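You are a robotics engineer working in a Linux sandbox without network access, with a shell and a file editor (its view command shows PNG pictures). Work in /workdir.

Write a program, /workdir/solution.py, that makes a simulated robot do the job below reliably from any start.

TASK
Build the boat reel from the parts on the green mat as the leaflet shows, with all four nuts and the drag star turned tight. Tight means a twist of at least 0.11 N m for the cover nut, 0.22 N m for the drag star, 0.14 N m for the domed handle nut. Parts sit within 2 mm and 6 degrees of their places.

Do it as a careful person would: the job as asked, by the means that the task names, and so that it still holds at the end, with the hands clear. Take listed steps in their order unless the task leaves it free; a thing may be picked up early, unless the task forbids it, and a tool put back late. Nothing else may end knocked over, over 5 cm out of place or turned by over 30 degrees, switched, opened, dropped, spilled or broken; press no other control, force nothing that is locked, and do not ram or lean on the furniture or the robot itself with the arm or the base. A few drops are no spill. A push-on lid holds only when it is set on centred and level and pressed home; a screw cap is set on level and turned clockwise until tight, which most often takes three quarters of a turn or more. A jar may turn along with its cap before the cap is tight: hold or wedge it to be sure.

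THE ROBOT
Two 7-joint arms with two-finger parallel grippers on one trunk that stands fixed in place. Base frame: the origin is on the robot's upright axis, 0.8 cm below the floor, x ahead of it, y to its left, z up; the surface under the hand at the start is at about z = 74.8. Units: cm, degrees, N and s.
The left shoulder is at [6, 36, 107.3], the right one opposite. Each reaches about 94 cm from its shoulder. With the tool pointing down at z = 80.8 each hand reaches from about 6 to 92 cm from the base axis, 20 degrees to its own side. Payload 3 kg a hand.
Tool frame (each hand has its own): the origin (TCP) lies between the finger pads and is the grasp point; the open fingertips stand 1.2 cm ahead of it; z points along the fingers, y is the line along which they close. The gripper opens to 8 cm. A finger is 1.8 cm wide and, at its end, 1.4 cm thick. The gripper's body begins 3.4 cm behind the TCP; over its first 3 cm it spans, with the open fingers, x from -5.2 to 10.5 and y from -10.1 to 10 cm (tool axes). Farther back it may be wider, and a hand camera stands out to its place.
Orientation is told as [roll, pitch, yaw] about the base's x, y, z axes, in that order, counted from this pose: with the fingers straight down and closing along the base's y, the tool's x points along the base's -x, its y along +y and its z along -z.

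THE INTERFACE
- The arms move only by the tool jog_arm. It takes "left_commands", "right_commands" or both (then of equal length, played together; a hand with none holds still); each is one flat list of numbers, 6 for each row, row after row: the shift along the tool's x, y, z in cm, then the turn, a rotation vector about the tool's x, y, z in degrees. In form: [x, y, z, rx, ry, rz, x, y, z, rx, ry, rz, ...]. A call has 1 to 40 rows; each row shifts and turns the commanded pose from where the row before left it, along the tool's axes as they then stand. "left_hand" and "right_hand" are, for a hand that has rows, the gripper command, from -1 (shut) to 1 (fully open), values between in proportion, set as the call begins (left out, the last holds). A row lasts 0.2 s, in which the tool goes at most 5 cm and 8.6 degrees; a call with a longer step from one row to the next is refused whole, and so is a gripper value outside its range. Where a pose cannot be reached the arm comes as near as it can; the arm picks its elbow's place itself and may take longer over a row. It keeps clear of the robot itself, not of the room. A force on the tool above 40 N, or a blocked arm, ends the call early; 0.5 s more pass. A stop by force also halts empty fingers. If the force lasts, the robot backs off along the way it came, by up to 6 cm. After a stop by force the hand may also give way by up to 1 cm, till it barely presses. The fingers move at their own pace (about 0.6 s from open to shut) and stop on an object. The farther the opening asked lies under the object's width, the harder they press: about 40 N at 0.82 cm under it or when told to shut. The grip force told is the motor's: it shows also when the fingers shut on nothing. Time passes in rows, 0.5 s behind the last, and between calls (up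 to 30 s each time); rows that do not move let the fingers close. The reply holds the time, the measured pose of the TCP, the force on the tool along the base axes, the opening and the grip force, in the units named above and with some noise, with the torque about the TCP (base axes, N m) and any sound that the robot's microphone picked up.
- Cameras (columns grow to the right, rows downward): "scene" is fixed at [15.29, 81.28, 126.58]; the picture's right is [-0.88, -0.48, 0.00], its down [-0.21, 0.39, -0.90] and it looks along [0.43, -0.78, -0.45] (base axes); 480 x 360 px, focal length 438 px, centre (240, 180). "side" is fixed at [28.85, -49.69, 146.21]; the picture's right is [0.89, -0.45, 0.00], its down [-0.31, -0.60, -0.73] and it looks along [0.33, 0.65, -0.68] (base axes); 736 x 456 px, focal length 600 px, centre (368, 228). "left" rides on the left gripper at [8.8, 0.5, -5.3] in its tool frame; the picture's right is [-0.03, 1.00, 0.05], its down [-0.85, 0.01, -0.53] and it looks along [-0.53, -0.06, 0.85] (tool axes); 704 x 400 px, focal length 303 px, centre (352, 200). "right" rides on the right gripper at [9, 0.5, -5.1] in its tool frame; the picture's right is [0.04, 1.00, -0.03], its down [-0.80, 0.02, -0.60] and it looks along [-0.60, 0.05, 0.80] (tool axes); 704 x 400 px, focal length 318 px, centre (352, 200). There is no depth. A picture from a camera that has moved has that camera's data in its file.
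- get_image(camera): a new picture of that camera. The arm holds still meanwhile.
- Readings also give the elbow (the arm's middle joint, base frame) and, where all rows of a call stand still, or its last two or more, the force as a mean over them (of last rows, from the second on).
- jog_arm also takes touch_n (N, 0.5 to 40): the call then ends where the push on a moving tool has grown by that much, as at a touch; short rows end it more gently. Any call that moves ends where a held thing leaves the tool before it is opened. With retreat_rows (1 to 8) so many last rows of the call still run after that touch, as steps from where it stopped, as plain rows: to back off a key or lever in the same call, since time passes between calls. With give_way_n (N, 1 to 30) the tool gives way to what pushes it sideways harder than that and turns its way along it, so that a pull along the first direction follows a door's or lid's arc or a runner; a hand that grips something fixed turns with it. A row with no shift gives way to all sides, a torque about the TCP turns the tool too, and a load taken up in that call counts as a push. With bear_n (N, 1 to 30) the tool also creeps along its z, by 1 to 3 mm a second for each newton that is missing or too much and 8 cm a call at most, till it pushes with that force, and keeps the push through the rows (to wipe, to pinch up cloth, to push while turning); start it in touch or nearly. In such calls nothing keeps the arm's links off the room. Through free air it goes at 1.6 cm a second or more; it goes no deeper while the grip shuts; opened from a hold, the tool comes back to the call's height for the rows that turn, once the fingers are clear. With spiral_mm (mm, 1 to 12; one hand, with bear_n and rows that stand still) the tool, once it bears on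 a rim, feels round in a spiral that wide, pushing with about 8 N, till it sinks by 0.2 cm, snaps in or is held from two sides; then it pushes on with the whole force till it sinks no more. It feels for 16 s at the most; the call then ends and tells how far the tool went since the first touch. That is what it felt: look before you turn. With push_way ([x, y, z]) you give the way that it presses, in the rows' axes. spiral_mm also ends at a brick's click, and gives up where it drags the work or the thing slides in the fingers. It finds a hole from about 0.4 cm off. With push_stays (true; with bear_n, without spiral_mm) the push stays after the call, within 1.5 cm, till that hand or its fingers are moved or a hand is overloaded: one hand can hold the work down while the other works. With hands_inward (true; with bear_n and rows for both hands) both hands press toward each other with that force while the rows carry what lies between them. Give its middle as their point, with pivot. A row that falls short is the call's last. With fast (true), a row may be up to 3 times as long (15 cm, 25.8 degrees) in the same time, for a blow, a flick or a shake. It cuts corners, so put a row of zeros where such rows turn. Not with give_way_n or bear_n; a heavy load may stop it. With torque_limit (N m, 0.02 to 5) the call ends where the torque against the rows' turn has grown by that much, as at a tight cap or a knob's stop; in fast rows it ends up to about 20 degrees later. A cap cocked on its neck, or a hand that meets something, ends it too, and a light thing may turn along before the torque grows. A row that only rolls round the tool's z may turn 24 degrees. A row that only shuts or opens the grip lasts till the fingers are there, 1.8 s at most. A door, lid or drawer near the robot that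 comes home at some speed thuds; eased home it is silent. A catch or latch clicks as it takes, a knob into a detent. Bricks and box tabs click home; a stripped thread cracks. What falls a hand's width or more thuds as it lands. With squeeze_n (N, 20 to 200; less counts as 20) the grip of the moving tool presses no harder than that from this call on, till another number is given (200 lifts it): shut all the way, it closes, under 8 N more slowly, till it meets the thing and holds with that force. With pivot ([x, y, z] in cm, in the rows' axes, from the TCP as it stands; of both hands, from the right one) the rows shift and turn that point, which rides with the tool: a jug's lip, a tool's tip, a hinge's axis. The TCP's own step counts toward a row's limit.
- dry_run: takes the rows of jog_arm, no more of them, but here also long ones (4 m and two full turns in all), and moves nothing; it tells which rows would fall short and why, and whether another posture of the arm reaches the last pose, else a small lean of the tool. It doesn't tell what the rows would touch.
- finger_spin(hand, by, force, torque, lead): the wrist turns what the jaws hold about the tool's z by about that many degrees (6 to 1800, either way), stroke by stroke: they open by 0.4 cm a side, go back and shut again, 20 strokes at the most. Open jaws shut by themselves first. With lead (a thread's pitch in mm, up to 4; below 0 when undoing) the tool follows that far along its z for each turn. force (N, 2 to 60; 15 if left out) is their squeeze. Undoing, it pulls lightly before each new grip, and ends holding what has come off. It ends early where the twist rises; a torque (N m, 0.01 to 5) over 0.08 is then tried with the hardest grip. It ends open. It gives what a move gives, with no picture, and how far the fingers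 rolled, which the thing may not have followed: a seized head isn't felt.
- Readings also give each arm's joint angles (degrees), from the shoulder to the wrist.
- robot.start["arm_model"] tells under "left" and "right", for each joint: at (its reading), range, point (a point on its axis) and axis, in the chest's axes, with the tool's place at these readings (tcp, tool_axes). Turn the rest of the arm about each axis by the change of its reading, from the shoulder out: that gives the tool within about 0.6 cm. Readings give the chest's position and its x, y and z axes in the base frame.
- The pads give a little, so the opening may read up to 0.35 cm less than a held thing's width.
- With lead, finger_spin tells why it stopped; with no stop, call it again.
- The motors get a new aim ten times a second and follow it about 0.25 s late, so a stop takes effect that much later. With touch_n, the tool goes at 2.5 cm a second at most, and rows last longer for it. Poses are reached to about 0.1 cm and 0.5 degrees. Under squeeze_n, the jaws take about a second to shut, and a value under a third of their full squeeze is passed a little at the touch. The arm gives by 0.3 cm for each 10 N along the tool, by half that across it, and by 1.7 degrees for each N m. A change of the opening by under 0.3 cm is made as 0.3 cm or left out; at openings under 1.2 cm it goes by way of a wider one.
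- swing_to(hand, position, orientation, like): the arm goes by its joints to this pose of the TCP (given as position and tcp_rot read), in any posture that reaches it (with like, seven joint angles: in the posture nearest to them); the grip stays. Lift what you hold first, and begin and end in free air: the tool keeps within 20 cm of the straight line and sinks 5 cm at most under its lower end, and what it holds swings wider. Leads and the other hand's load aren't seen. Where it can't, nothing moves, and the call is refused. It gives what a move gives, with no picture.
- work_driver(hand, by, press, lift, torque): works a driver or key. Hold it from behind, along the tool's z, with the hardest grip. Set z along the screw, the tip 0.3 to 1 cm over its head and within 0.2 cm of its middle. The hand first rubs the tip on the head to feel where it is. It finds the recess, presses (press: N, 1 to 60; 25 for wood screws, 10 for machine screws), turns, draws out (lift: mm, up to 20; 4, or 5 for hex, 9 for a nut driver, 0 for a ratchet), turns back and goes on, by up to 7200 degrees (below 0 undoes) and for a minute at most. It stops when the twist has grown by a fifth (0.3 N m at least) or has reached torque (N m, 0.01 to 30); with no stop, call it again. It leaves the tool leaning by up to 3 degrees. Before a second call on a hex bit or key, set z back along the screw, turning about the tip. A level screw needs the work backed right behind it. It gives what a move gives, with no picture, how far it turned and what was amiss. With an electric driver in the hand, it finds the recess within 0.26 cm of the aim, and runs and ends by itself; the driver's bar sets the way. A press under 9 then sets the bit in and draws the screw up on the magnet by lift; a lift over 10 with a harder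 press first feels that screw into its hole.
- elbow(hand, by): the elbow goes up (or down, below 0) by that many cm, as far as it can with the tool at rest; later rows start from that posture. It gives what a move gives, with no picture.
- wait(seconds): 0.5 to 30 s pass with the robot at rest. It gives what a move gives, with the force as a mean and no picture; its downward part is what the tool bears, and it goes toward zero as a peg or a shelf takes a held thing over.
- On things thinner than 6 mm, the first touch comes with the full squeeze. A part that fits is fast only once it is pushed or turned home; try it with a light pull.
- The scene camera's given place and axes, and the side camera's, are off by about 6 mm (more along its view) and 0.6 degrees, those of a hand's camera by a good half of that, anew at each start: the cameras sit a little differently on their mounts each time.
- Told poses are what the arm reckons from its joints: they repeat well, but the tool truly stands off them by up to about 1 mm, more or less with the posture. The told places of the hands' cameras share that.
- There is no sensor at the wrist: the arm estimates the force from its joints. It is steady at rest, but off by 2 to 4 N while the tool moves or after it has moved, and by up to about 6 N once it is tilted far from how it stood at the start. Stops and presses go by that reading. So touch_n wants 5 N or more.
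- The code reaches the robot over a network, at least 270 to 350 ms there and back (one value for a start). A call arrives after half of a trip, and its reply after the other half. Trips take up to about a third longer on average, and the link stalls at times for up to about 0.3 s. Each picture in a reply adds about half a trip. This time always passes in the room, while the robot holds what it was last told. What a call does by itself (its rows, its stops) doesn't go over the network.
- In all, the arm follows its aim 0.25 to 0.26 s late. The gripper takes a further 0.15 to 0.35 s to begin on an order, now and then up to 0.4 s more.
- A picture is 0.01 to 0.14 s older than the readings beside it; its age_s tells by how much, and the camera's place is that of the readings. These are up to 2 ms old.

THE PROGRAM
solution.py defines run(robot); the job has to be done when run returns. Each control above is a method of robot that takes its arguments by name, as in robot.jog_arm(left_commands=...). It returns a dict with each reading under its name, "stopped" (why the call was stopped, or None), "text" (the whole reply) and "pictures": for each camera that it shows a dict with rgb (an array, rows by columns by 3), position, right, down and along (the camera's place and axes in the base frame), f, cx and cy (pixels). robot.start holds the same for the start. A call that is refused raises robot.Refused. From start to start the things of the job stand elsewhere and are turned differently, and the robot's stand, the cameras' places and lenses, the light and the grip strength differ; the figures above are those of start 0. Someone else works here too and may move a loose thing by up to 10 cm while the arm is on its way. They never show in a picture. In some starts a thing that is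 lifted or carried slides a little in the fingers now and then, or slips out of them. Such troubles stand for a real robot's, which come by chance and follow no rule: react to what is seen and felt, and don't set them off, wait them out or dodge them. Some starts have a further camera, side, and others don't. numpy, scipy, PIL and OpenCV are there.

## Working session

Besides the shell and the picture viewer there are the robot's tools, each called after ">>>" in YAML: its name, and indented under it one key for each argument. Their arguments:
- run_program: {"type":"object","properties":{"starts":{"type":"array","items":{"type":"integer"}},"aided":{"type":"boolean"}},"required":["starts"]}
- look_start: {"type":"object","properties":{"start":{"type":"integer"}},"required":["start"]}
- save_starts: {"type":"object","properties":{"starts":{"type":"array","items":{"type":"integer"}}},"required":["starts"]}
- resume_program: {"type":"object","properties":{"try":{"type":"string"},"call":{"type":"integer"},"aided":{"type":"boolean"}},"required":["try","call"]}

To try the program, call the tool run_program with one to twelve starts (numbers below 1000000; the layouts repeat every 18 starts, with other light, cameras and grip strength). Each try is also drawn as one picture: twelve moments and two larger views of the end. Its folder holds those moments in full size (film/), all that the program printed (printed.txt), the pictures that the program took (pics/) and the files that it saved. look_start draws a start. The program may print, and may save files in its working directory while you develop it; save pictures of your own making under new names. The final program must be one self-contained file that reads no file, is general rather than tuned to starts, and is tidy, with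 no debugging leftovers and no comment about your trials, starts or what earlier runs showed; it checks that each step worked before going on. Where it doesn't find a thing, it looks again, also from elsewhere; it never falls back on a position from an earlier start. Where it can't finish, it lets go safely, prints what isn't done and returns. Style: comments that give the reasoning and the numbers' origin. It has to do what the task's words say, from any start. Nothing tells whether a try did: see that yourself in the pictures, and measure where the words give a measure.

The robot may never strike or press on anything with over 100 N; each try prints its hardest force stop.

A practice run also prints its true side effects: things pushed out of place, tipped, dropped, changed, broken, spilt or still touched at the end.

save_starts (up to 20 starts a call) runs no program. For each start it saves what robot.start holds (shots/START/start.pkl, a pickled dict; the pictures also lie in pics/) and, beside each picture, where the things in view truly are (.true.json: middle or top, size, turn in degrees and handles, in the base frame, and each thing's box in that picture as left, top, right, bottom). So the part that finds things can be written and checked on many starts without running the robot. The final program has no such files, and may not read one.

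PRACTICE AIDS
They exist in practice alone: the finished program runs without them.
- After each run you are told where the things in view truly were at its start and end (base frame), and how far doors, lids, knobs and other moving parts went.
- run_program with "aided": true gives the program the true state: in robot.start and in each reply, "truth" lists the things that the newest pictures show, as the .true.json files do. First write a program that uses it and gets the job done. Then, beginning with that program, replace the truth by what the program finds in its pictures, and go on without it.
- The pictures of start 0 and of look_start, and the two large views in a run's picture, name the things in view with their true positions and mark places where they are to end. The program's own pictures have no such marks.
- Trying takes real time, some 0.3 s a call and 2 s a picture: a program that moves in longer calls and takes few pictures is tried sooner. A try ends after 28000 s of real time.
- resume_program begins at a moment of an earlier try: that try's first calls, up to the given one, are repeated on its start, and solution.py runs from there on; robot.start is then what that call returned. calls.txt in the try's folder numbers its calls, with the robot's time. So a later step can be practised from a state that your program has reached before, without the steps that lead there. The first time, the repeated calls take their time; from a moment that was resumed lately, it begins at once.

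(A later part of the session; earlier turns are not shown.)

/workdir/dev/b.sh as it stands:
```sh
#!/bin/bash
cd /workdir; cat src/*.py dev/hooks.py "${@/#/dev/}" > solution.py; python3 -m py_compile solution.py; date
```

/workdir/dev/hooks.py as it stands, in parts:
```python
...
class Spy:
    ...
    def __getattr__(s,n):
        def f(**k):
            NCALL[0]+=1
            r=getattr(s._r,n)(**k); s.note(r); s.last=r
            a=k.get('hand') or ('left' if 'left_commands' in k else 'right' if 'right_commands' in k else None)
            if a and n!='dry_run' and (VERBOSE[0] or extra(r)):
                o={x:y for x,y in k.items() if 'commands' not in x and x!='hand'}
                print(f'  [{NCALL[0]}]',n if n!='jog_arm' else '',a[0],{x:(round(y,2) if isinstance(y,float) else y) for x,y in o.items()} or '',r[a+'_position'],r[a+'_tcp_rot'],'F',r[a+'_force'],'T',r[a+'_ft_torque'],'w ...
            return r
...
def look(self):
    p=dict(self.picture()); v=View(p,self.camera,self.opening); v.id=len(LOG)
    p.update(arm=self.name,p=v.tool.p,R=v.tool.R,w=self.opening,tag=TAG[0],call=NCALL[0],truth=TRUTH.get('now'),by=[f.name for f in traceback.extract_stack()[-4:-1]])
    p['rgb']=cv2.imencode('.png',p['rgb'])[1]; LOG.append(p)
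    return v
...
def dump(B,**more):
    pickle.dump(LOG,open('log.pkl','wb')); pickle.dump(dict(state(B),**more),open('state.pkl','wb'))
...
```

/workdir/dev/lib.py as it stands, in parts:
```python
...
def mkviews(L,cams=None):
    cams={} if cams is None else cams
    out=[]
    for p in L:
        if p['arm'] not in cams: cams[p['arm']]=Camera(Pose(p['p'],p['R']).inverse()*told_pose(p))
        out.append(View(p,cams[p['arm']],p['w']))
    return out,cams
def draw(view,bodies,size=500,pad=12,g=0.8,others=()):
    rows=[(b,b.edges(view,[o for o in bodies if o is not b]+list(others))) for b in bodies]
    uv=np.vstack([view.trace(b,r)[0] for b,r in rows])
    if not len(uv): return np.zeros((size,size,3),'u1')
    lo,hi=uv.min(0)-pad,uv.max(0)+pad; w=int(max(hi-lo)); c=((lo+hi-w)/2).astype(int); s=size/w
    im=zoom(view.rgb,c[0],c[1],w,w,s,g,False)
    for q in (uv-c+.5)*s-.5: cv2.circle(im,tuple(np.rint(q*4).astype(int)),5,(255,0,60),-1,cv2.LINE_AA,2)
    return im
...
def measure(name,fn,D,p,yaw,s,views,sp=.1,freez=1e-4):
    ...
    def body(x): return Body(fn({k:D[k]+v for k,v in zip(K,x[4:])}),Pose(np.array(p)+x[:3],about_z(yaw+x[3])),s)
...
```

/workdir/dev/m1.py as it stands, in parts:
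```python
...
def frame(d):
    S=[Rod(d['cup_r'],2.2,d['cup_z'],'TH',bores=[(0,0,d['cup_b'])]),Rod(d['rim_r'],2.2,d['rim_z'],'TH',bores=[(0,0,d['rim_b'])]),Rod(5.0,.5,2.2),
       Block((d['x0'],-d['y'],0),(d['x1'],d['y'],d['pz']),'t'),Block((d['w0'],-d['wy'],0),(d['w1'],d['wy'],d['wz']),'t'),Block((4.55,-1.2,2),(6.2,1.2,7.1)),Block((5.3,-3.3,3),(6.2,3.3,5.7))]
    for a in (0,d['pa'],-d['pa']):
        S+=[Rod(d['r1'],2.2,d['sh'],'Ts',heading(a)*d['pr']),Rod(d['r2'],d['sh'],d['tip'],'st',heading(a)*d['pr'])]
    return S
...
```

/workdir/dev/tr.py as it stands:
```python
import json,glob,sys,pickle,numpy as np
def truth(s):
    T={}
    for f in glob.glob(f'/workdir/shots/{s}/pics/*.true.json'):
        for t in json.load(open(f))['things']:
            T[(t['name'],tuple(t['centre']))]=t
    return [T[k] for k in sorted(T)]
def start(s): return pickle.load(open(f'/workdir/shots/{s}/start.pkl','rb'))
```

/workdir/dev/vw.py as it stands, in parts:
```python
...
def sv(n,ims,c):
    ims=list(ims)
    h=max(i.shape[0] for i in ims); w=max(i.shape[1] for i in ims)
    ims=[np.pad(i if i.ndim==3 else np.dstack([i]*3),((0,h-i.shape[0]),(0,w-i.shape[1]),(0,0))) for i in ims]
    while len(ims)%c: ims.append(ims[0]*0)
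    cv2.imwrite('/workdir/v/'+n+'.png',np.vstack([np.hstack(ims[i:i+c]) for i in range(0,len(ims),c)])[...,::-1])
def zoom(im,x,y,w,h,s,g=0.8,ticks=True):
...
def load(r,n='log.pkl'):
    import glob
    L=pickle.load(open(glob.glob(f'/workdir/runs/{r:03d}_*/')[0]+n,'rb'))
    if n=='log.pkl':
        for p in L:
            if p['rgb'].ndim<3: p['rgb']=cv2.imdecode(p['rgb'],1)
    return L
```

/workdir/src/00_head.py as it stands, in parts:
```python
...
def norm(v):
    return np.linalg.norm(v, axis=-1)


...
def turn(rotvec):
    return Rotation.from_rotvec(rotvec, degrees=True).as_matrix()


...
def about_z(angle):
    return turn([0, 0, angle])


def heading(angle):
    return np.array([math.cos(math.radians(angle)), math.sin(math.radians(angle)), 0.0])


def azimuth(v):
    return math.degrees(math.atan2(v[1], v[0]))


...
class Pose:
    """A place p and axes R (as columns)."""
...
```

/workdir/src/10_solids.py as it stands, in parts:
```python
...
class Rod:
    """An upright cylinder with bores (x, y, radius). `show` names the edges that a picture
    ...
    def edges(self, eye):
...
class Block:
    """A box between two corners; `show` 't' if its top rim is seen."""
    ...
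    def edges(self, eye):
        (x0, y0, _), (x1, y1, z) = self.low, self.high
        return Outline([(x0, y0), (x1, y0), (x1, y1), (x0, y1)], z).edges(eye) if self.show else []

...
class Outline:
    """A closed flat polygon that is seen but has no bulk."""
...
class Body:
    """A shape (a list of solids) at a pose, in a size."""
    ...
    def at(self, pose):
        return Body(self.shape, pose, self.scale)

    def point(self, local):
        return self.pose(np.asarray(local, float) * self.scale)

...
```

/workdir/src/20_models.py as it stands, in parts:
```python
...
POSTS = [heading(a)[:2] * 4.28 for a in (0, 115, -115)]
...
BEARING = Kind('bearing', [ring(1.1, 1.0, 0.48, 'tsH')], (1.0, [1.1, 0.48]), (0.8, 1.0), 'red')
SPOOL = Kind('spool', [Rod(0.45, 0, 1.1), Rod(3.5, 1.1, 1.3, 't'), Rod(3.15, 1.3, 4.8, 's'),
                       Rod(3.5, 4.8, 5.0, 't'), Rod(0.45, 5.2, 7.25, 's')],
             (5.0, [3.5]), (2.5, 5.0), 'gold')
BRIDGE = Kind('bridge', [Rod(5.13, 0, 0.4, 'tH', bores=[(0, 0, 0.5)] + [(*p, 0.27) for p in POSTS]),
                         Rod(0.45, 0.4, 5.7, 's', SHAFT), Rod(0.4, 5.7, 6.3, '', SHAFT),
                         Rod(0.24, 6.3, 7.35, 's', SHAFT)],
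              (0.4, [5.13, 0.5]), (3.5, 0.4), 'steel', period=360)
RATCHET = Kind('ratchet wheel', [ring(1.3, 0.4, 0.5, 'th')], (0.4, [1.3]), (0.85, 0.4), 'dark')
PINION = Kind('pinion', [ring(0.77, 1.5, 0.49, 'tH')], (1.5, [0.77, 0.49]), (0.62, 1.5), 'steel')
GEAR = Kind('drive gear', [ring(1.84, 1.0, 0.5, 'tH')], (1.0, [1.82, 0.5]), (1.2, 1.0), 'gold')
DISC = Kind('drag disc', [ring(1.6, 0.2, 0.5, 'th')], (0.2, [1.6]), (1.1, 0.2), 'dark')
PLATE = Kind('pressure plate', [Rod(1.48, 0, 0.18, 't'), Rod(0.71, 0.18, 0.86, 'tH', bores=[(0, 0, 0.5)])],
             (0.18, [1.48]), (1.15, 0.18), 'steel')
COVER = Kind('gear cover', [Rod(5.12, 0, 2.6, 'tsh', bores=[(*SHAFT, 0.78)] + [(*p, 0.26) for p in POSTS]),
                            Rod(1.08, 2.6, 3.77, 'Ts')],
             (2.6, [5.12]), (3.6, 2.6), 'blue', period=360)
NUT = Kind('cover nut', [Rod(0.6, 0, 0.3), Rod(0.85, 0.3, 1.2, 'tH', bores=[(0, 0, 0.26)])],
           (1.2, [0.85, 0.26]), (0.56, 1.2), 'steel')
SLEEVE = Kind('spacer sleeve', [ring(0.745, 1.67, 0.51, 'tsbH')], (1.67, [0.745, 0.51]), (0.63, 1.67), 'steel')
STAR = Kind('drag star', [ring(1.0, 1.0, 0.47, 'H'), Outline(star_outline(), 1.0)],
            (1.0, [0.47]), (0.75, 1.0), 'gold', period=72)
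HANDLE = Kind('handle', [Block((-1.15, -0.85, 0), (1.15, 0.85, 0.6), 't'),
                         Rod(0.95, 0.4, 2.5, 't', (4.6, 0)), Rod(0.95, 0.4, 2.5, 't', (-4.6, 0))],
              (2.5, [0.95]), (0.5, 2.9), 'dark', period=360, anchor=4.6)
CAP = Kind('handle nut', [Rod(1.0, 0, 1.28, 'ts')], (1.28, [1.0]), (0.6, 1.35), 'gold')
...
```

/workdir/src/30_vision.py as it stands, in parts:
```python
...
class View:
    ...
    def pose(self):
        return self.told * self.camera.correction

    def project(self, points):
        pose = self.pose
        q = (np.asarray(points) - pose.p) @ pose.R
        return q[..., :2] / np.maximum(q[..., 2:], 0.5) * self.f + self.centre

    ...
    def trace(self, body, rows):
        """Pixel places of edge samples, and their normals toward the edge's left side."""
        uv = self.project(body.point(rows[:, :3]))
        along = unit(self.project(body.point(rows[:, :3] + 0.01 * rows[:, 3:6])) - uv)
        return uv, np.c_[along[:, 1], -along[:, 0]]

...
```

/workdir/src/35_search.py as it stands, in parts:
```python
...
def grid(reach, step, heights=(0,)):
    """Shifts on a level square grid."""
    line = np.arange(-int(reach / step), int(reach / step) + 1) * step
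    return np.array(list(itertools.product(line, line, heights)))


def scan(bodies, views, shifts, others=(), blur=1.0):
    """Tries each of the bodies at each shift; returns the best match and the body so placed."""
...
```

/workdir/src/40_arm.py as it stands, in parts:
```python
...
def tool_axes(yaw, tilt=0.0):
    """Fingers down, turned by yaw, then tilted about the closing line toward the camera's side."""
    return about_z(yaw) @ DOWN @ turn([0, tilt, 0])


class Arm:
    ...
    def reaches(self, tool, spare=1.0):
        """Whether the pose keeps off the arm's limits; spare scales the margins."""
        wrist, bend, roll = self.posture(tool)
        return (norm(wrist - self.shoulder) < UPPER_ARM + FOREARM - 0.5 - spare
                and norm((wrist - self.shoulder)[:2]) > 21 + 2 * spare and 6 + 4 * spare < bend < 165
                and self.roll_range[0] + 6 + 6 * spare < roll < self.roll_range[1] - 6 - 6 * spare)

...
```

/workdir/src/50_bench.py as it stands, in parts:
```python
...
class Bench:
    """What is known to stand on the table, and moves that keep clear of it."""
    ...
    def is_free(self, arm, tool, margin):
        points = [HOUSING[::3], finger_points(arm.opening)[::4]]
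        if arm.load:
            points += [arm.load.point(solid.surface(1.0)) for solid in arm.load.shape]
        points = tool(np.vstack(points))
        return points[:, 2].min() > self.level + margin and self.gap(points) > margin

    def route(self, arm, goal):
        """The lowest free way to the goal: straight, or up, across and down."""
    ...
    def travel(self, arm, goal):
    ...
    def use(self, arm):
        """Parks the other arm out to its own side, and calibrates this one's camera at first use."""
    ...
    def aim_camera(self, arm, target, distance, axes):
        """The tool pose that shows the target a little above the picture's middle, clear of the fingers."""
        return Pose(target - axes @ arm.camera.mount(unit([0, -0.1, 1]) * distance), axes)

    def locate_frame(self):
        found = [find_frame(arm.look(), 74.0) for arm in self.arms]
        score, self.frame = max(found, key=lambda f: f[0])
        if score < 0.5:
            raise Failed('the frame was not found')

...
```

```bash
cd /workdir && cat >> dev/hooks.py <<'E'
TNAME={'bearing':'bearing','spool':'spool','bridge':'gear bridge','ratchet wheel':'ratchet','pinion':'pinion gear','drive gear':'brass drive gear','drag disc':'carbon','pressure plate':'pressure','gear cover':'gear cover','cover nut':'cover nut','spacer sleeve':'sleeve','drag star':'drag star','handle':'twin grip','handle nut':'domed'}
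ALLK=[BEARING,SPOOL,BRIDGE,RATCHET,PINION,GEAR,DISC,PLATE,COVER,NUT,SLEEVE,STAR,HANDLE,CAP]
def truth_parts(B,T):
    import types
    for k in ALLK:
        for t in T:
            if TNAME[k.name] in t['name']:
                B.parts.append(types.SimpleNamespace(kind=k,body=Body(k.shape,Pose([*t['centre'][:2],t['foot_top_z'][0]],about_z(t['yaw']+(90 if k in (BRIDGE,COVER) else 0))),B.frame.scale)))
def wall(B,x=16):
    B.fixtures['leaf']=Body([Block((0,-60,0),(3,30,33))],B.frame.pose*Pose((x,0,0),turn([0,30,0])))
E
cat > dev/e5.py <<'E'
def run(robot):
    robot=Spy(robot); B=Bench(robot); L,R=B.arms; t=time.time(); T=robot.start['truth']
    try:
        B.locate_frame(); truth_parts(B,T); wall(B)
        for a,ks in ((L,(BEARING,SPOOL,BRIDGE)),(R,(RATCHET,DISC,STAR,HANDLE,CAP,NUT))):
            TAG[0]='cal'; B.use(a); print(a.name,a.camera.error,a.frame.pose.p,a.frame.pose.yaw,a.frame.scale,time.time()-t,NCALL)
            for k in ks:
                p=[p for p in B.parts if p.kind is k][0]; TAG[0]=k.name
                c=p.body.point([0,0,3.5 if k in (SPOOL,BRIDGE) else .5]); way=azimuth(c-a.shoulder)
                for roll,tilt in ((0,28),(0,-25),(-90,-10),(80,-10),(-180,0)):
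                    for d in range(15 if k in (SPOOL,BRIDGE) else 11,24):
                        P=B.aim_camera(a,c,d,tool_axes(way+a.side*roll,tilt))
                        if a.reaches(P) and B.is_free(a,P,1.7) and B.route(a,P):
                            B.travel(a,P); a.look(); print(k.name,roll,tilt,d); break
        print(time.time()-t,NCALL)
    finally: dump(B)
E
dev/b.sh e5.py
```

```text
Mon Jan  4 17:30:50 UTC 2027
```

>>> run_program:
  starts: [3]
  aided: true

```text
start 3: the program ran to its end; ended at 323 s after 117 calls; force stops 0; side effects: none; picture: runs/007_start3/film.png
truly, at the start (base frame, cm): red sealed bearing middle [58.9, 17.6, 73.6], turned 10.0 degrees; boat reel spool middle [54.8, 5.2, 76.6], turned 123.0 degrees; gear bridge middle [46.4, 19.9, 76.7], turned 51.0 degrees; pinion gear middle [59.4, 12.5, 73.8], turned -115.0 degrees; dark ratchet wheel middle [67.7, -29.0, 75.2], turned -88.0 degrees; brass drive gear middle [41.4, -19.1, 73.6], turned -164.0 degrees; carbon drag disc middle [60.0, -29.3, 75.1], turned -88.0 degrees; pressure plate middle [67.7, 7.3, 73.5], turned -116.0 degrees; gear cover middle [68.6, 17.0, 74.9], turned -106.0 degrees; white spacer sleeve middle [52.4, -9.6, 73.9], turned -73.0 degrees; twin grip handle middle [45.4, -6.3, 74.5], turned -113.0 degrees; cover nut middle [47.5, -16.5, 73.7], turned -67.0 degrees; cover nut middle [51.5, -24.8, 73.7], turned -65.0 degrees; cover nut middle [51.5, -3.1, 73.7], turned 62.0 degrees; drag star middle [70.4, -10.2, 73.6], turned -68.0 degrees; domed handle nut middle [46.7, -26.4, 73.8], turned 10.0 degrees
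truly, at the end (base frame, cm): red sealed bearing middle [58.9, 17.6, 73.6], turned 10.0 degrees; boat reel spool middle [47.6, 8.7, 76.6], turned 122.0 degrees; gear bridge middle [46.4, 19.9, 76.7], turned 51.0 degrees; pinion gear middle [59.4, 12.5, 73.8], turned -115.0 degrees; dark ratchet wheel middle [67.7, -29.0, 75.2], turned -88.0 degrees; brass drive gear middle [41.4, -19.1, 73.6], turned -164.0 degrees; carbon drag disc middle [60.0, -29.3, 75.1], turned -88.0 degrees; pressure plate middle [67.7, 7.3, 73.5], turned -116.0 degrees; gear cover middle [68.6, 17.0, 74.9], turned -106.0 degrees; white spacer sleeve middle [52.4, -9.6, 73.9], turned -73.0 degrees; twin grip handle middle [45.4, -6.3, 74.5], turned -113.0 degrees; cover nut middle [47.5, -16.5, 73.7], turned -67.0 degrees; cover nut middle [51.5, -24.8, 73.7], turned -65.0 degrees; cover nut middle [51.5, -3.1, 73.7], turned 62.0 degrees; drag star middle [70.4, -10.2, 73.6], turned -68.0 degrees; domed handle nut middle [46.7, -26.4, 73.8], turned 10.0 degrees
ch, approached as far as the arm can: row 1
  [57] elbow r {'by': 15} [61.85, -1.64, 90.03] [-0.1, 0.2, -143.5] F [0.5, -0.4, 0.6] T [0.11, -0.01, 0.04] w 7.99 0.0 right hand out of reach, approached as far as the arm can: row 1
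right [-0.33 -0.39  0.03  0.1  -0.24  0.36] [61.86 -1.63 73.02] -5.793064145477544 0.9769638839817445 103.90973043441772 [62]
ratchet wheel 0 28 18
ratchet wheel -90 -10 11
  [68] elbow r {'by': 15} [68.69, -31.38, 80.69] [-0.1, -10.3, -73.1] F [0.0, 0.0, 0.4] T [0.14, -0.11, 0.0] w 7.99 0.1 right hand out of reach, approached as far as the arm can: row 1
ratchet wheel 80 -10 11
  [71] elbow r {'by': 15} [64.43, -29.63, 80.23] [-0.2, 0.0, -173.4] F [-0.8, -0.5, 0.9] T [0.14, -0.15, -0.07] w 7.99 0.0 right hand out of reach, approached as far as the arm can: row 1
ratchet wheel -180 0 11
drag disc 0 28 11
drag disc -90 -10 11
  [78] elbow r {'by': 15} [61.05, -31.69, 80.73] [-0.1, -10.1, -72.7] F [-0.7, -1.7, 0.5] T [0.37, -0.23, 0.0] w 7.99 0.0 right hand out of reach, approached as far as the arm can: row 1
drag disc 80 -10 11
  [81] elbow r {'by': 15} [56.74, -29.96, 80.21] [0.0, 0.0, -172.5] F [-0.4, -1.2, 0.3] T [0.17, -0.2, 0.03] w 7.99 0.1 right hand out of reach, approached as far as the arm can: row 1
drag disc -180 0 11
drag star -90 -10 11
drag star 80 -10 17
  [89] elbow r {'by': 15} [69.91, -10.81, 82.55] [0.0, 0.0, -157.7] F [-1.3, -1.2, 0.7] T [0.21, -0.27, 0.05] w 7.99 0.1 right hand out of reach, approached as far as the arm can: row 1
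drag star -180 0 16
handle 0 28 14
handle -90 -10 11
  [96] elbow r {'by': 15} [47.46, -8.05, 78.76] [-0.1, -10.1, -42.8] F [0.1, -0.4, 0.9] T [0.05, -0.02, 0.02] w 7.99 0.0 right hand out of reach, approached as far as the arm can: row 1
handle 80 -10 11
  [100] elbow r {'by': 15} [42.94, -8.72, 78.24] [0.1, -0.1, -142.4] F [-1.0, -0.4, 0.7] T [0.1, -0.21, 0.06] w 7.99 0.0 right hand out of reach, approached as far as the arm can: row 1
handle -180 0 11
handle nut 0 28 12
handle nut -90 -10 11
handle nut -180 0 12
cover nut 0 28 13
cover nut -90 -10 11
  [113] elbow r {'by': 15} [48.6, -17.47, 80.29] [0.1, -10.3, -54.6] F [-0.7, -0.2, 0.9] T [0.19, -0.18, 0.1] w 7.99 0.1 right hand out of reach, approached as far as the arm can: row 1
cover nut 80 -10 13
  [116] elbow r {'by': 15} [44.67, -18.31, 78.31] [0.0, 0.0, -154.6] F [-0.7, -1.5, 1.1] T [0.32, -0.16, -0.04] w 7.99 0.2 right hand out of reach, approached as far as the arm can: row 1
cover nut -180 0 11
225.48015117645264 [117]
```

```bash
cd /workdir/dev && sed -i "s/if a and n!='dry_run' and/if a and n not in ('dry_run','elbow') and/" hooks.py && cat >> lib.py <<'E'
def runviews(r):
    L=load(r); S=load(r,'state.pkl'); V,c=mkviews(L)
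    for k in c: c[k].error=S['arms'][k]['error']; vars(c[k]).update(S['arms'][k].get('more',{}))
    for i,(v,p) in enumerate(zip(V,L)): v.tag=p['tag']; v.log=p; v.id=i
    return V,S
E
python3 - <<'E'
from lib import *
V,S=runviews(7)
P={'bearing':(58.9,17.6,73.6,1.6),'spool':(47.6,8.7,76.6,5),'bridge':(46.4,19.9,76.7,5),'ratchet wheel':(67.7,-29,75.2,2.3),'drag disc':(60,-29.3,75.1,2.3),'drag star':(70.4,-10.2,73.6,3),'handle':(45.4,-6.3,74.5,6),'handle nut':(46.7,-26.4,73.8,1.5),'cover nut':(47.5,-16.5,73.7,1.5)}
ims=[]
for v in V:
    if v.tag in P:
        *p,r=P[v.tag]; uv=v.project(p); w=int(2*r*v.f/norm(v.pose.p-p))
        im=zoom(v.rgb,int(uv[0]-w/2),int(uv[1]-w/2),w,w,250/w,.8,False); cv2.putText(im,str(v.id),(2,14),0,.5,(255,0,0),1); ims.append(im)
sv('a',ims,7)
E
```

```text
(no output)
```

View /workdir/v/a.png

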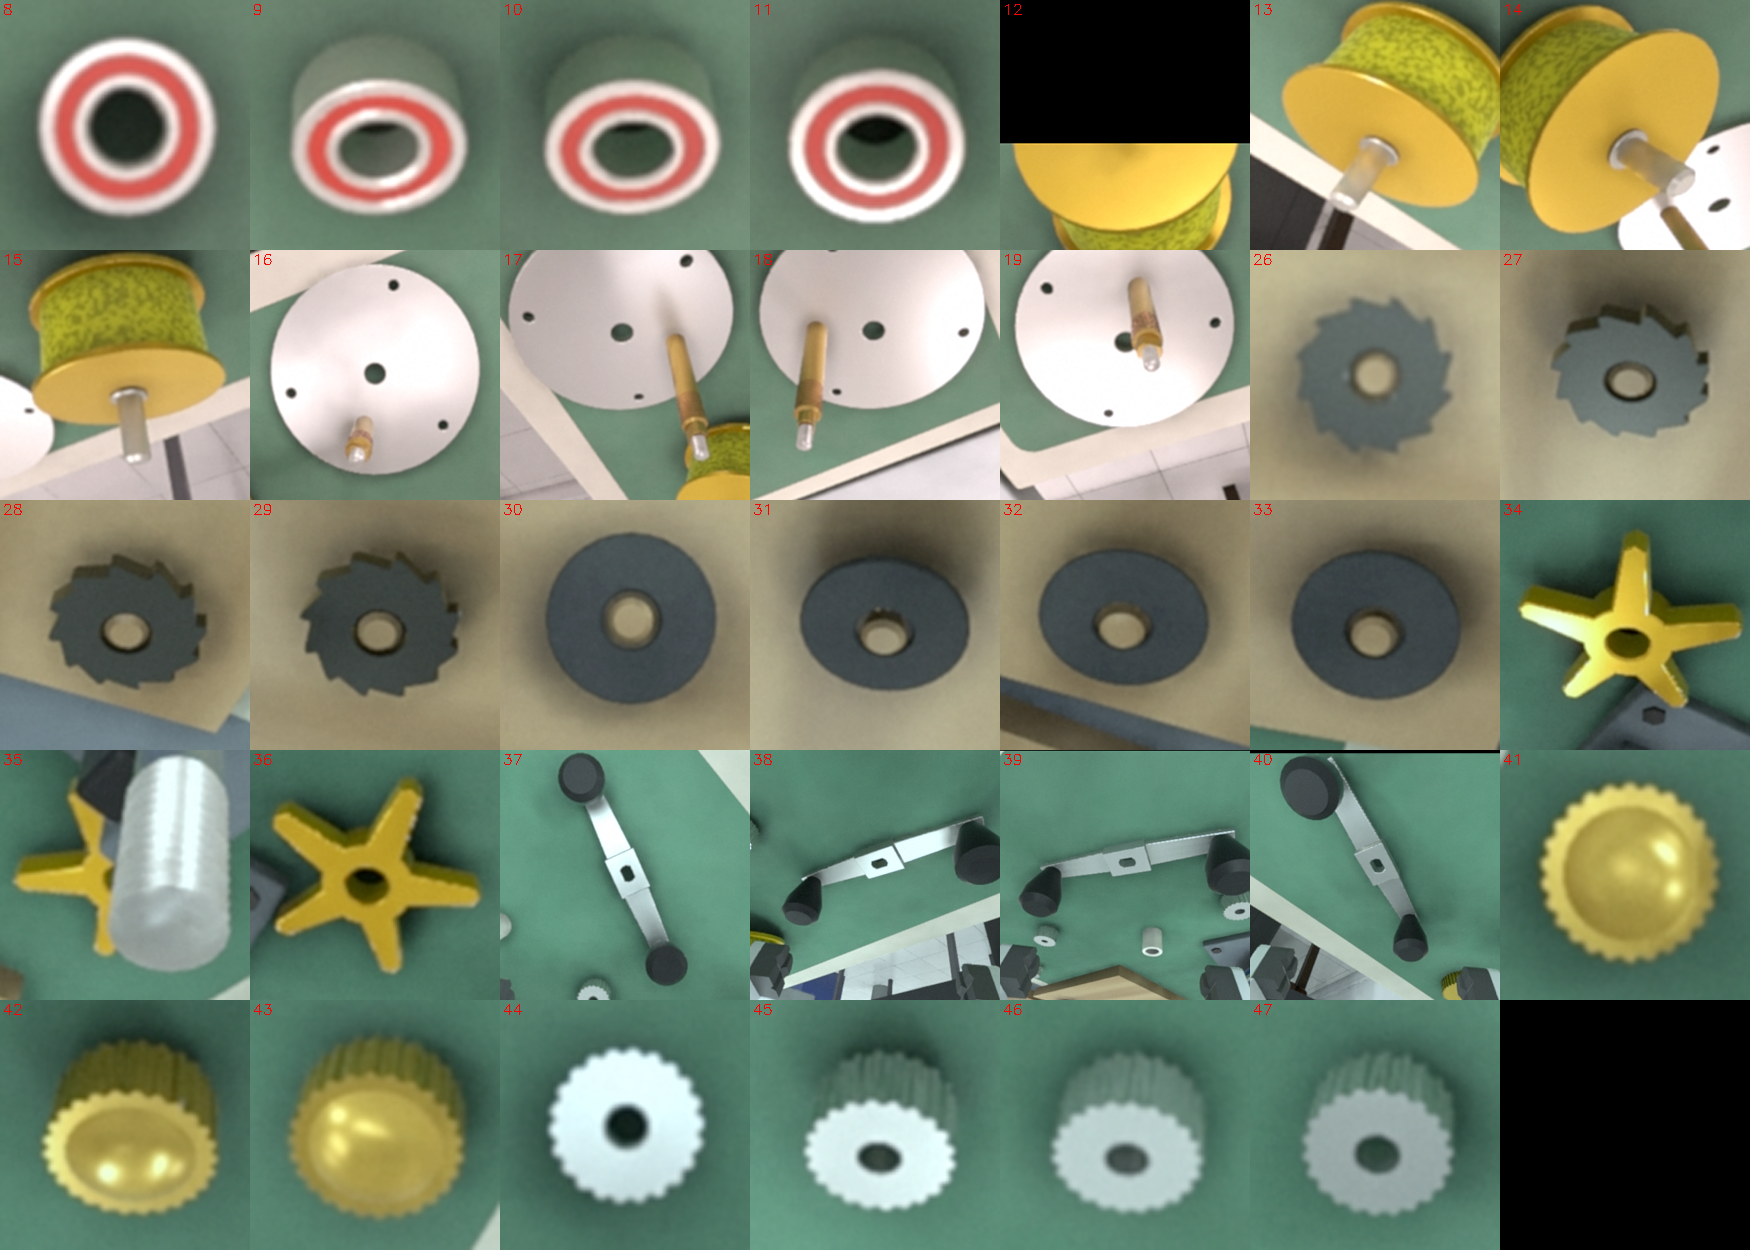

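```bash
cd /workdir/dev && cat > m2.py <<'E'
from lib import *
V,S=runviews(7); s=S['arms']['left']['frame'][2]; print(s,[S['arms'][k]['frame'][0] for k in S['arms']])
ims=[]
def go(name,fn,D,p,ids,yaw=0,**k):
    vs=[V[i] for i in ids]; z=S['arms'][vs[0].log['arm']]['frame'][0][2]
    b=Body(fn(D),Pose([p[0],p[1],z+(p[2] if len(p)>2 else 0)],about_z(yaw)),s); 
    b=scan([b.at(Pose(b.pose.p,about_z(yaw+a))) for a in k.pop('turns',[0])],vs,grid(.3,.05))[1]
    b,vs=measure(name,fn,D,b.pose.p,b.pose.yaw,s,vs,**k); ims.extend(draw(v,[b],440,6) for v in vs[:2])
go('bearing',lambda d:[Rod(d['r'],0,1.0,'TsH',bores=[(0,0,d['b'])]),Rod(d['r2'],.99,1.0,'T',bores=[(0,0,d['b'])]),Rod(d['r'],.99,1.0,'H',bores=[(0,0,d['r1'])])],dict(r=1.1,b=.48,r1=.9,r2=.63),(58.9,17.6),[8,9,10,11],freez=.2)
go('spool',lambda d:[Rod(d['R'],d['z0'],d['z1'],'tb'),Rod(d['lr'],d['z1'],d['z2'],'s'),Rod(d['R'],d['z2'],d['z3'],'tb'),Rod(d['cr'],d['z3'],d['z4'],'t'),Rod(d['r'],d['z4'],7.25,'s'),Rod(d['r']-.08,7.25,7.3,'t')],dict(R=3.5,z0=1.1,z1=1.3,lr=3.15,z2=4.8,z3=5.0,cr=.65,z4=5.15,r=.45),(47.6,8.7),[12,13,14,15,17],freez=.2,sp=.2)
go('bridge',lambda d:[Rod(5.13,0,.4,'tH',bores=[(0,0,.5)]+[(*p,.27) for p in POSTS]),Rod(d['r1'],.4,d['h1'],'st',(d['dx'],d['dy'])),Rod(.3,d['h1'],6.3,'',(d['dx'],d['dy'])),Rod(d['r3'],6.4,d['h3'],'st',(d['dx'],d['dy']))],dict(dx=-2.62,dy=0,r1=.45,h1=5.9,r3=.25,h3=7.35),(46.4,19.9),[16,17,18,19],141,freez=.2)
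def saw(d): return [heading(30*k+a)*r for k in range(12) for a,r in ((0,d['r0']),(d['a_'],d['r1']))]
go('ratchet',lambda d:[Rod(1.1,0,.4,'h',bores=[(0,0,d['b'])]),Outline(saw(d),.4)],dict(r0=1.17,r1=1.4,a_=0,b=.5),(67.7,-29,1.95),[26,27,28,29],turns=range(0,30,3),freez=.2)
go('ratchet',lambda d:[Rod(1.1,0,.4,'h',bores=[(0,0,d['b'])]),Outline(saw(d),.4)],dict(r1=1.17,r0=1.4,a_=0,b=.5),(67.7,-29,1.95),[26,27,28,29],turns=range(0,30,3),freez=.2)
go('disc',lambda d:[Rod(d['r'],0,.2,'th',bores=[(0,0,d['b'])])],dict(r=1.6,b=.53),(60,-29.3,1.95),[30,31,32,33],freez=.2)
def star(d): return [(heading(72*k)*r+heading(72*k+90)*w)[:2] for k in range(5) for r,w in ((d['r0'],-d['w0']),(d['r1'],-d['w1']),(d['r1'],d['w1']),(d['r0'],d['w0']))]
go('star',lambda d:[Rod(1.0,0,1.0,'H',bores=[(0,0,d['b'])]),Outline(star(d),d['h'])],dict(r0=.97,w0=.4,r1=2.7,w1=.22,b=.47,h=1.0),(70.4,-10.2),[34,36,23,24,25],turns=range(0,72,3),freez=.2)
def arm(d,e): return [(e*d['x0'],-d['w0']),(e*d['x1'],-d['w1']),(e*d['x1'],d['w1']),(e*d['x0'],d['w0'])]
go('handle',lambda d:[Block((-d['x0'],-d['y'],0),(d['x0'],d['y'],d['h']),'t'),Outline(arm(d,1),d['ah']),Outline(arm(d,-1),d['ah']),Outline([(d['sr']*math.cos(a),np.clip(d['sr']*math.sin(a),-d['sw'],d['sw'])) for a in np.arange(16)*math.pi/8],d['h'],-1)]+[Rod(d['kr'],2.3,d['kz'],'t',(e*d['kx'],0)) for e in(-1,1)],dict(x0=1.0,y=.75,h=.6,w0=.65,x1=5.0,w1=.45,ah=.4,sr=.47,sw=.3,kr=.95,kz=2.5,kx=4.6),(45.4,-6.3),[37,38,39,40],-113,turns=[0,90])
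go('cap',lambda d:[Rod(d['r'],0,d['h'],'ts')],dict(r=.97,h=1.2),(46.7,-26.4),[41,42,43])
sv('a',ims[:8],4); sv('b',ims[8:],4)
E
python3 m2.py; python3 - <<'E'
import sys; sys.path.insert(0,'/workdir/dev')
from tr import *
for t in truth(3): print(t['name'],t['size'],t.get('foot_top_z'))
E
```

```text
0.9769577378782991 [array([61.885, -1.633, 73.083]), array([61.855, -1.625, 73.023])]
bearing 4 [58.874 17.616 73.094] 0.0 match 0.96 {'r': 1.094, 'b': 0.499, 'r1': 0.9, 'r2': 0.662}
spool 5 [47.8    8.579 73.116] -0.0 match 0.28 {'R': 3.572, 'z0': 1.075, 'z1': 1.255, 'lr': 3.215, 'z2': 4.837, 'z3': 4.917, 'cr': 0.753, 'z4': 5.149, 'r': 0.48}
bridge 4 [46.333 19.864 73.204] 141.24 match 0.85 {'dx': -2.634, 'dy': -0.019, 'r1': 0.475, 'h1': 5.784, 'r3': 0.241, 'h3': 7.222}
ratchet 4 [ 67.679 -29.055  74.981] 29.78 match 0.64 {'r0': 1.535, 'r1': 1.301, 'a_': 1.653, 'b': 0.503}
ratchet 4 [ 67.68  -29.055  74.979] 30.15 match 0.62 {'r1': 1.299, 'r0': 1.545, 'a_': 1.025, 'b': 0.503}
disc 4 [ 59.885 -29.258  74.951] 0.0 match 0.84 {'r': 1.582, 'b': 0.499}
star 5 [ 70.225 -10.017  72.975] 3.61 match 0.84 {'r0': 1.035, 'w0': 0.436, 'r1': 2.664, 'w1': 0.236, 'b': 0.517, 'h': 1.017}
handle 4 [45.352 -6.315 73.023] -113.16 match 0.73 {'x0': 1.045, 'y': 0.802, 'h': 0.618, 'w0': 0.694, 'x1': 5.065, 'w1': 0.526, 'ah': 0.3, 'sr': 0.413, 'sw': 0.289, 'kr': 0.987, 'kz': 2.679, 'kx': 4.589}
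cap 3 [ 46.653 -26.396  73.023] -0.0 match 0.75 {'r': 1.006, 'h': 1.243}
boat reel spool [6.9, 6.9, 7.1] [73.1, 80.2]
brass drive gear [3.5, 3.5, 1.0] [73.1, 74.1]
carbon drag disc [3.1, 3.1, 0.2] [75.0, 75.2]
cover nut [1.6, 1.6, 1.2] [73.1, 74.3]
cover nut [1.6, 1.6, 1.2] [73.1, 74.3]
cover nut [1.6, 1.6, 1.2] [73.1, 74.3]
dark ratchet wheel [2.7, 2.7, 0.4] [75.0, 75.4]
domed handle nut [1.9, 1.9, 1.4] [73.1, 74.5]
drag star [4.9, 5.1, 1.0] [73.1, 74.1]
gear bridge [10.0, 10.0, 7.2] [73.1, 80.3]
gear cover [10.0, 10.0, 3.7] [73.1, 76.8]
pinion gear [1.5, 1.5, 1.5] [73.1, 74.5]
pressure plate [2.9, 2.9, 0.9] [73.1, 74.0]
red sealed bearing [2.1, 2.1, 1.0] [73.1, 74.1]
twin grip handle [10.8, 1.9, 2.9] [73.1, 76.0]
white spacer sleeve [1.4, 1.4, 1.7] [73.1, 74.7]
```

View /workdir/v/a.png

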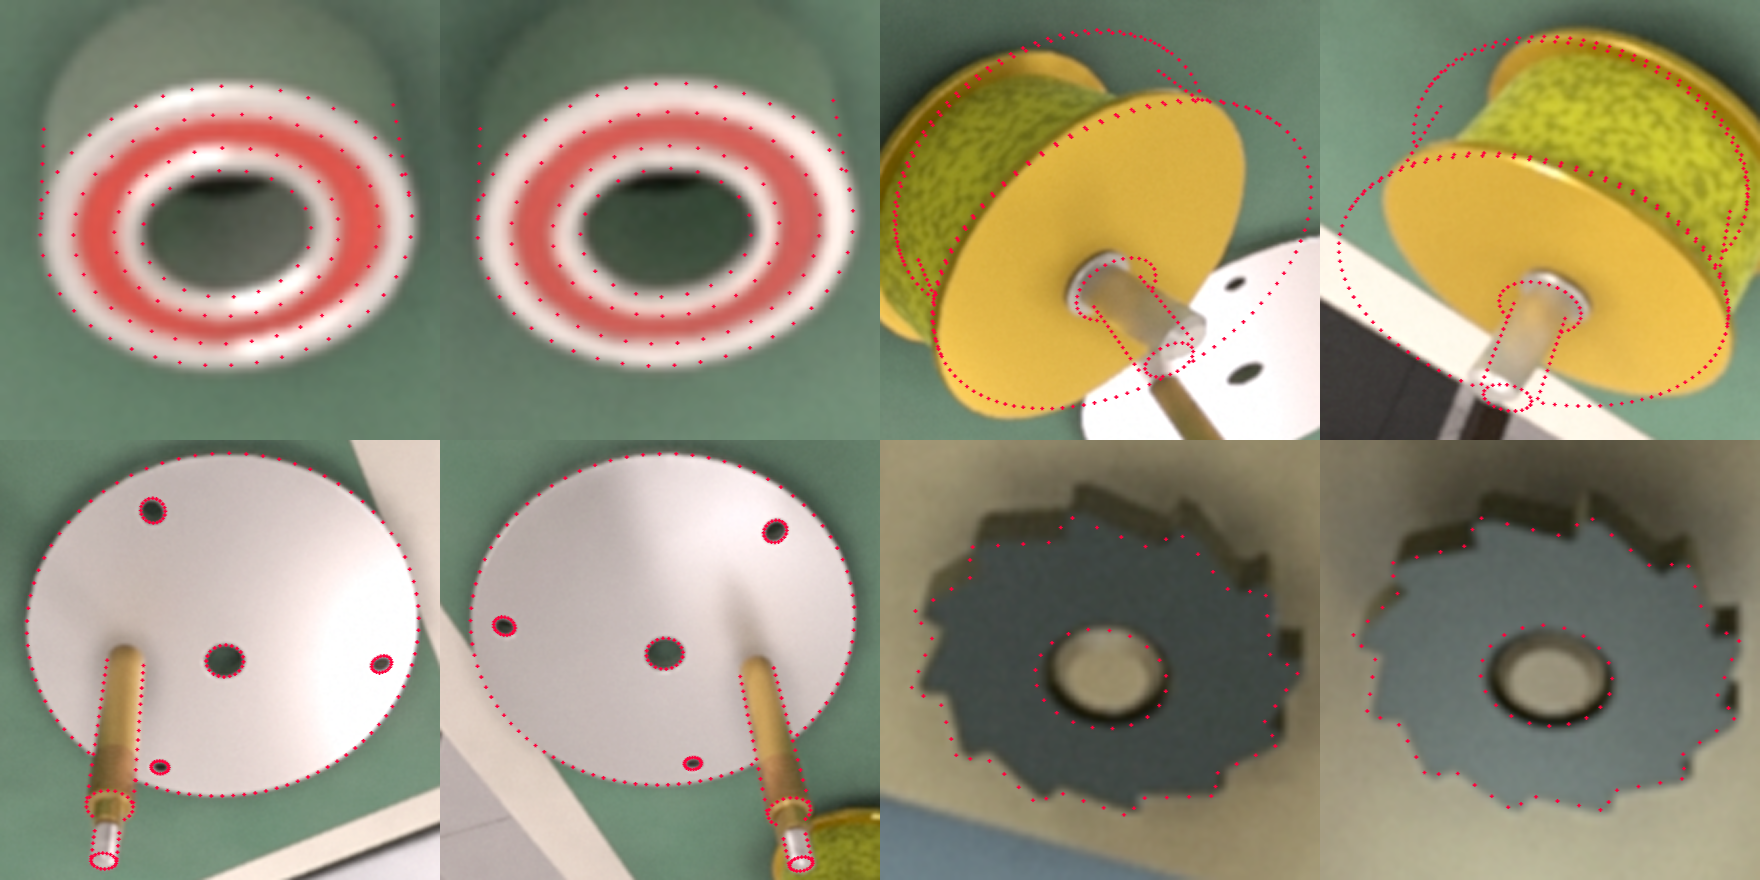

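View /workdir/v/b.png

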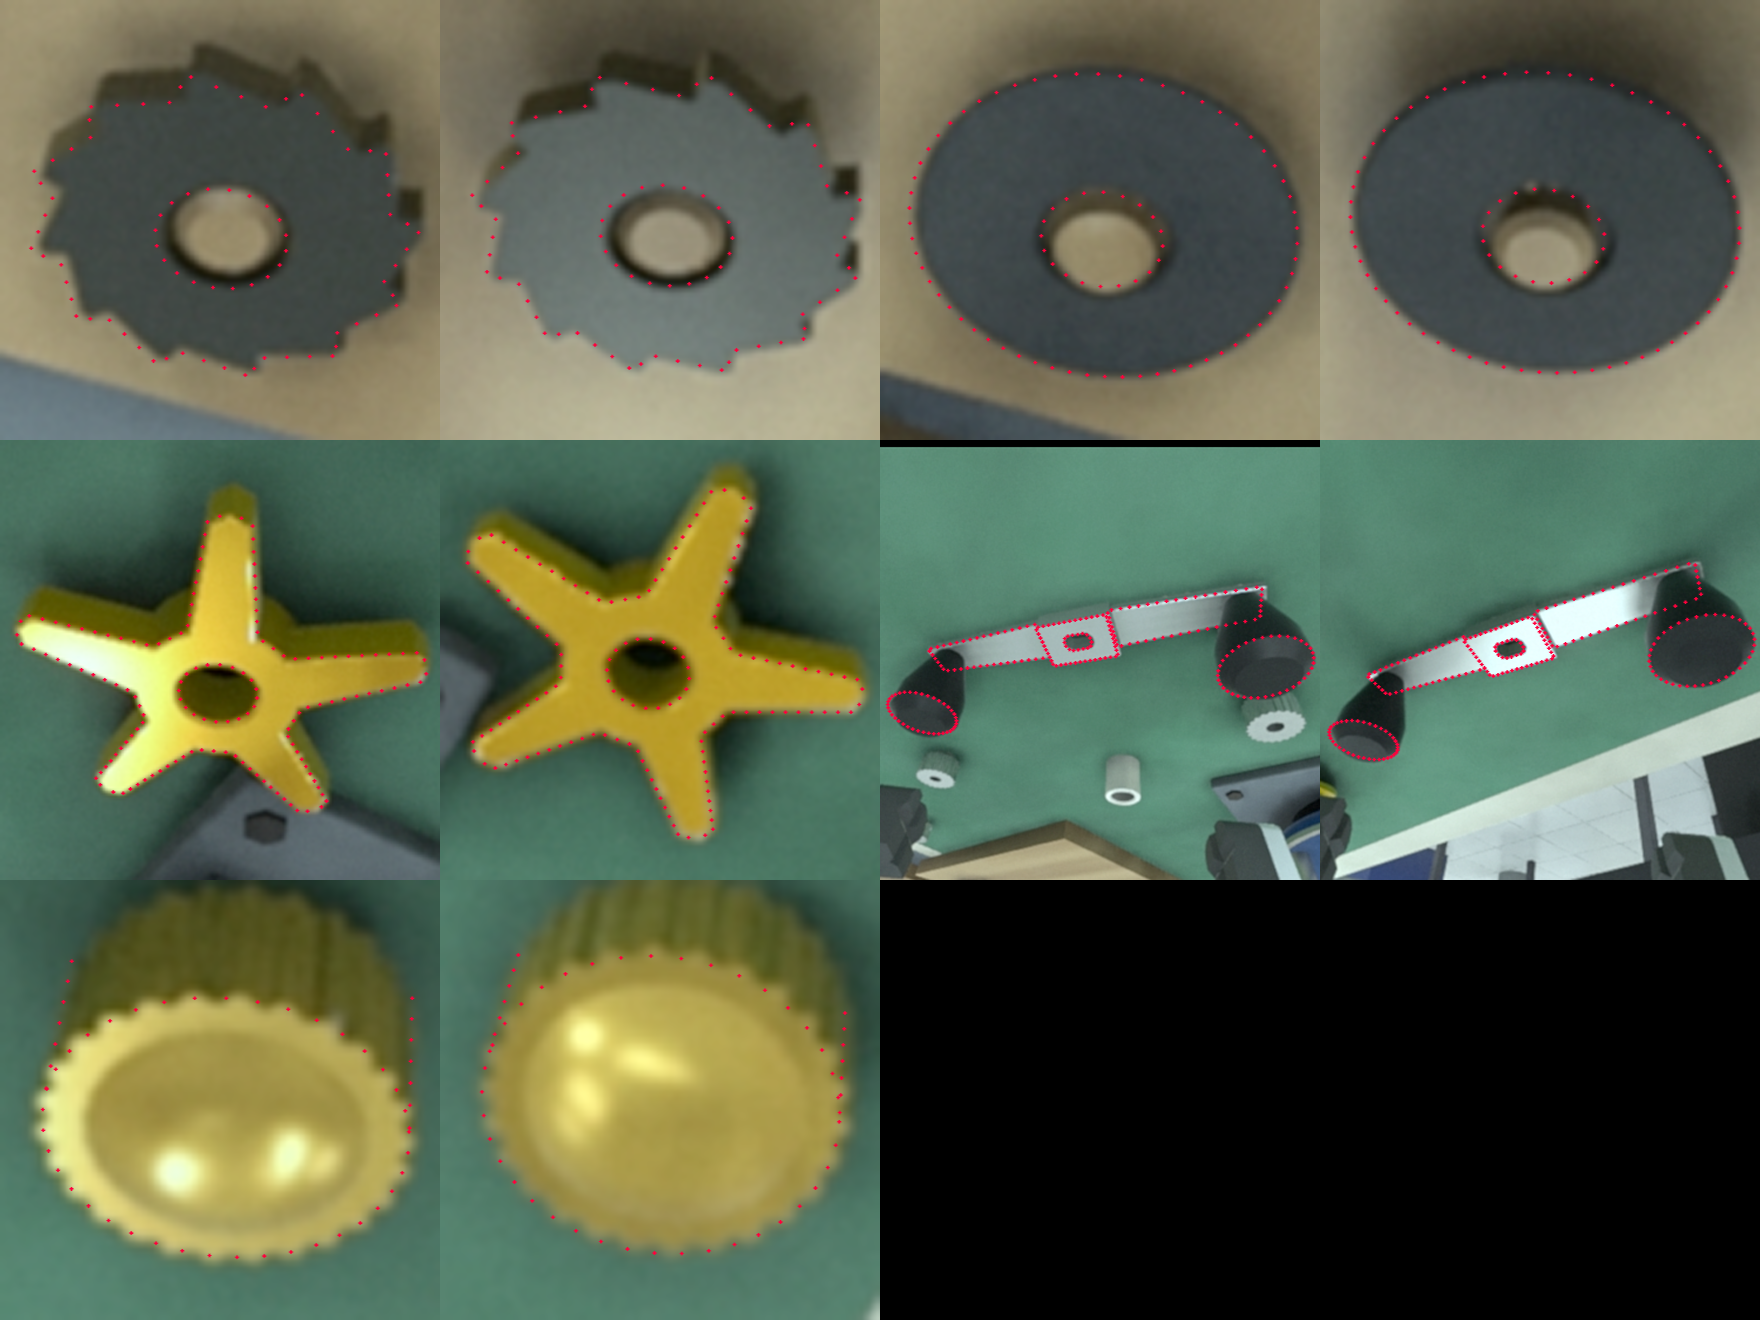

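```bash
cd /workdir/dev && python3 - <<'E'
from lib import *
V,S=runviews(7); s=.977
b=Body(SPOOL.shape,Pose([47.6,8.7,73.1]),s)
ims=[]
for i in (12,13,14,15,17,18):
    v=V[i]; im=v.rgb.copy(); print(i,v.pose.p,[t['centre'] for t in v.log['truth'] if 'spool' in t['name']],v.log.get('age_s'))
    for q in v.trace(b,b.edges(v))[0]: cv2.circle(im,tuple(np.rint(q).astype(int)),0,(255,0,0),-1)
    ims.append(im)
sv('a',ims,2)
E
```

```text
12 [54.291  5.614 91.387] [[48.4, 8.3, 76.6]] 0.092
13 [60.687 14.368 89.498] [[48.3, 8.3, 76.6]] 0.106
14 [47.8   -2.403 88.717] [[48.3, 8.4, 76.6]] 0.1
15 [61.139  1.042 89.448] [[48.3, 8.4, 76.6]] 0.095
17 [50.161 28.91  87.987] [[48.3, 8.4, 76.6]] 0.086
18 [41.321 11.773 87.918] [[48.3, 8.4, 76.6]] 0.091
```

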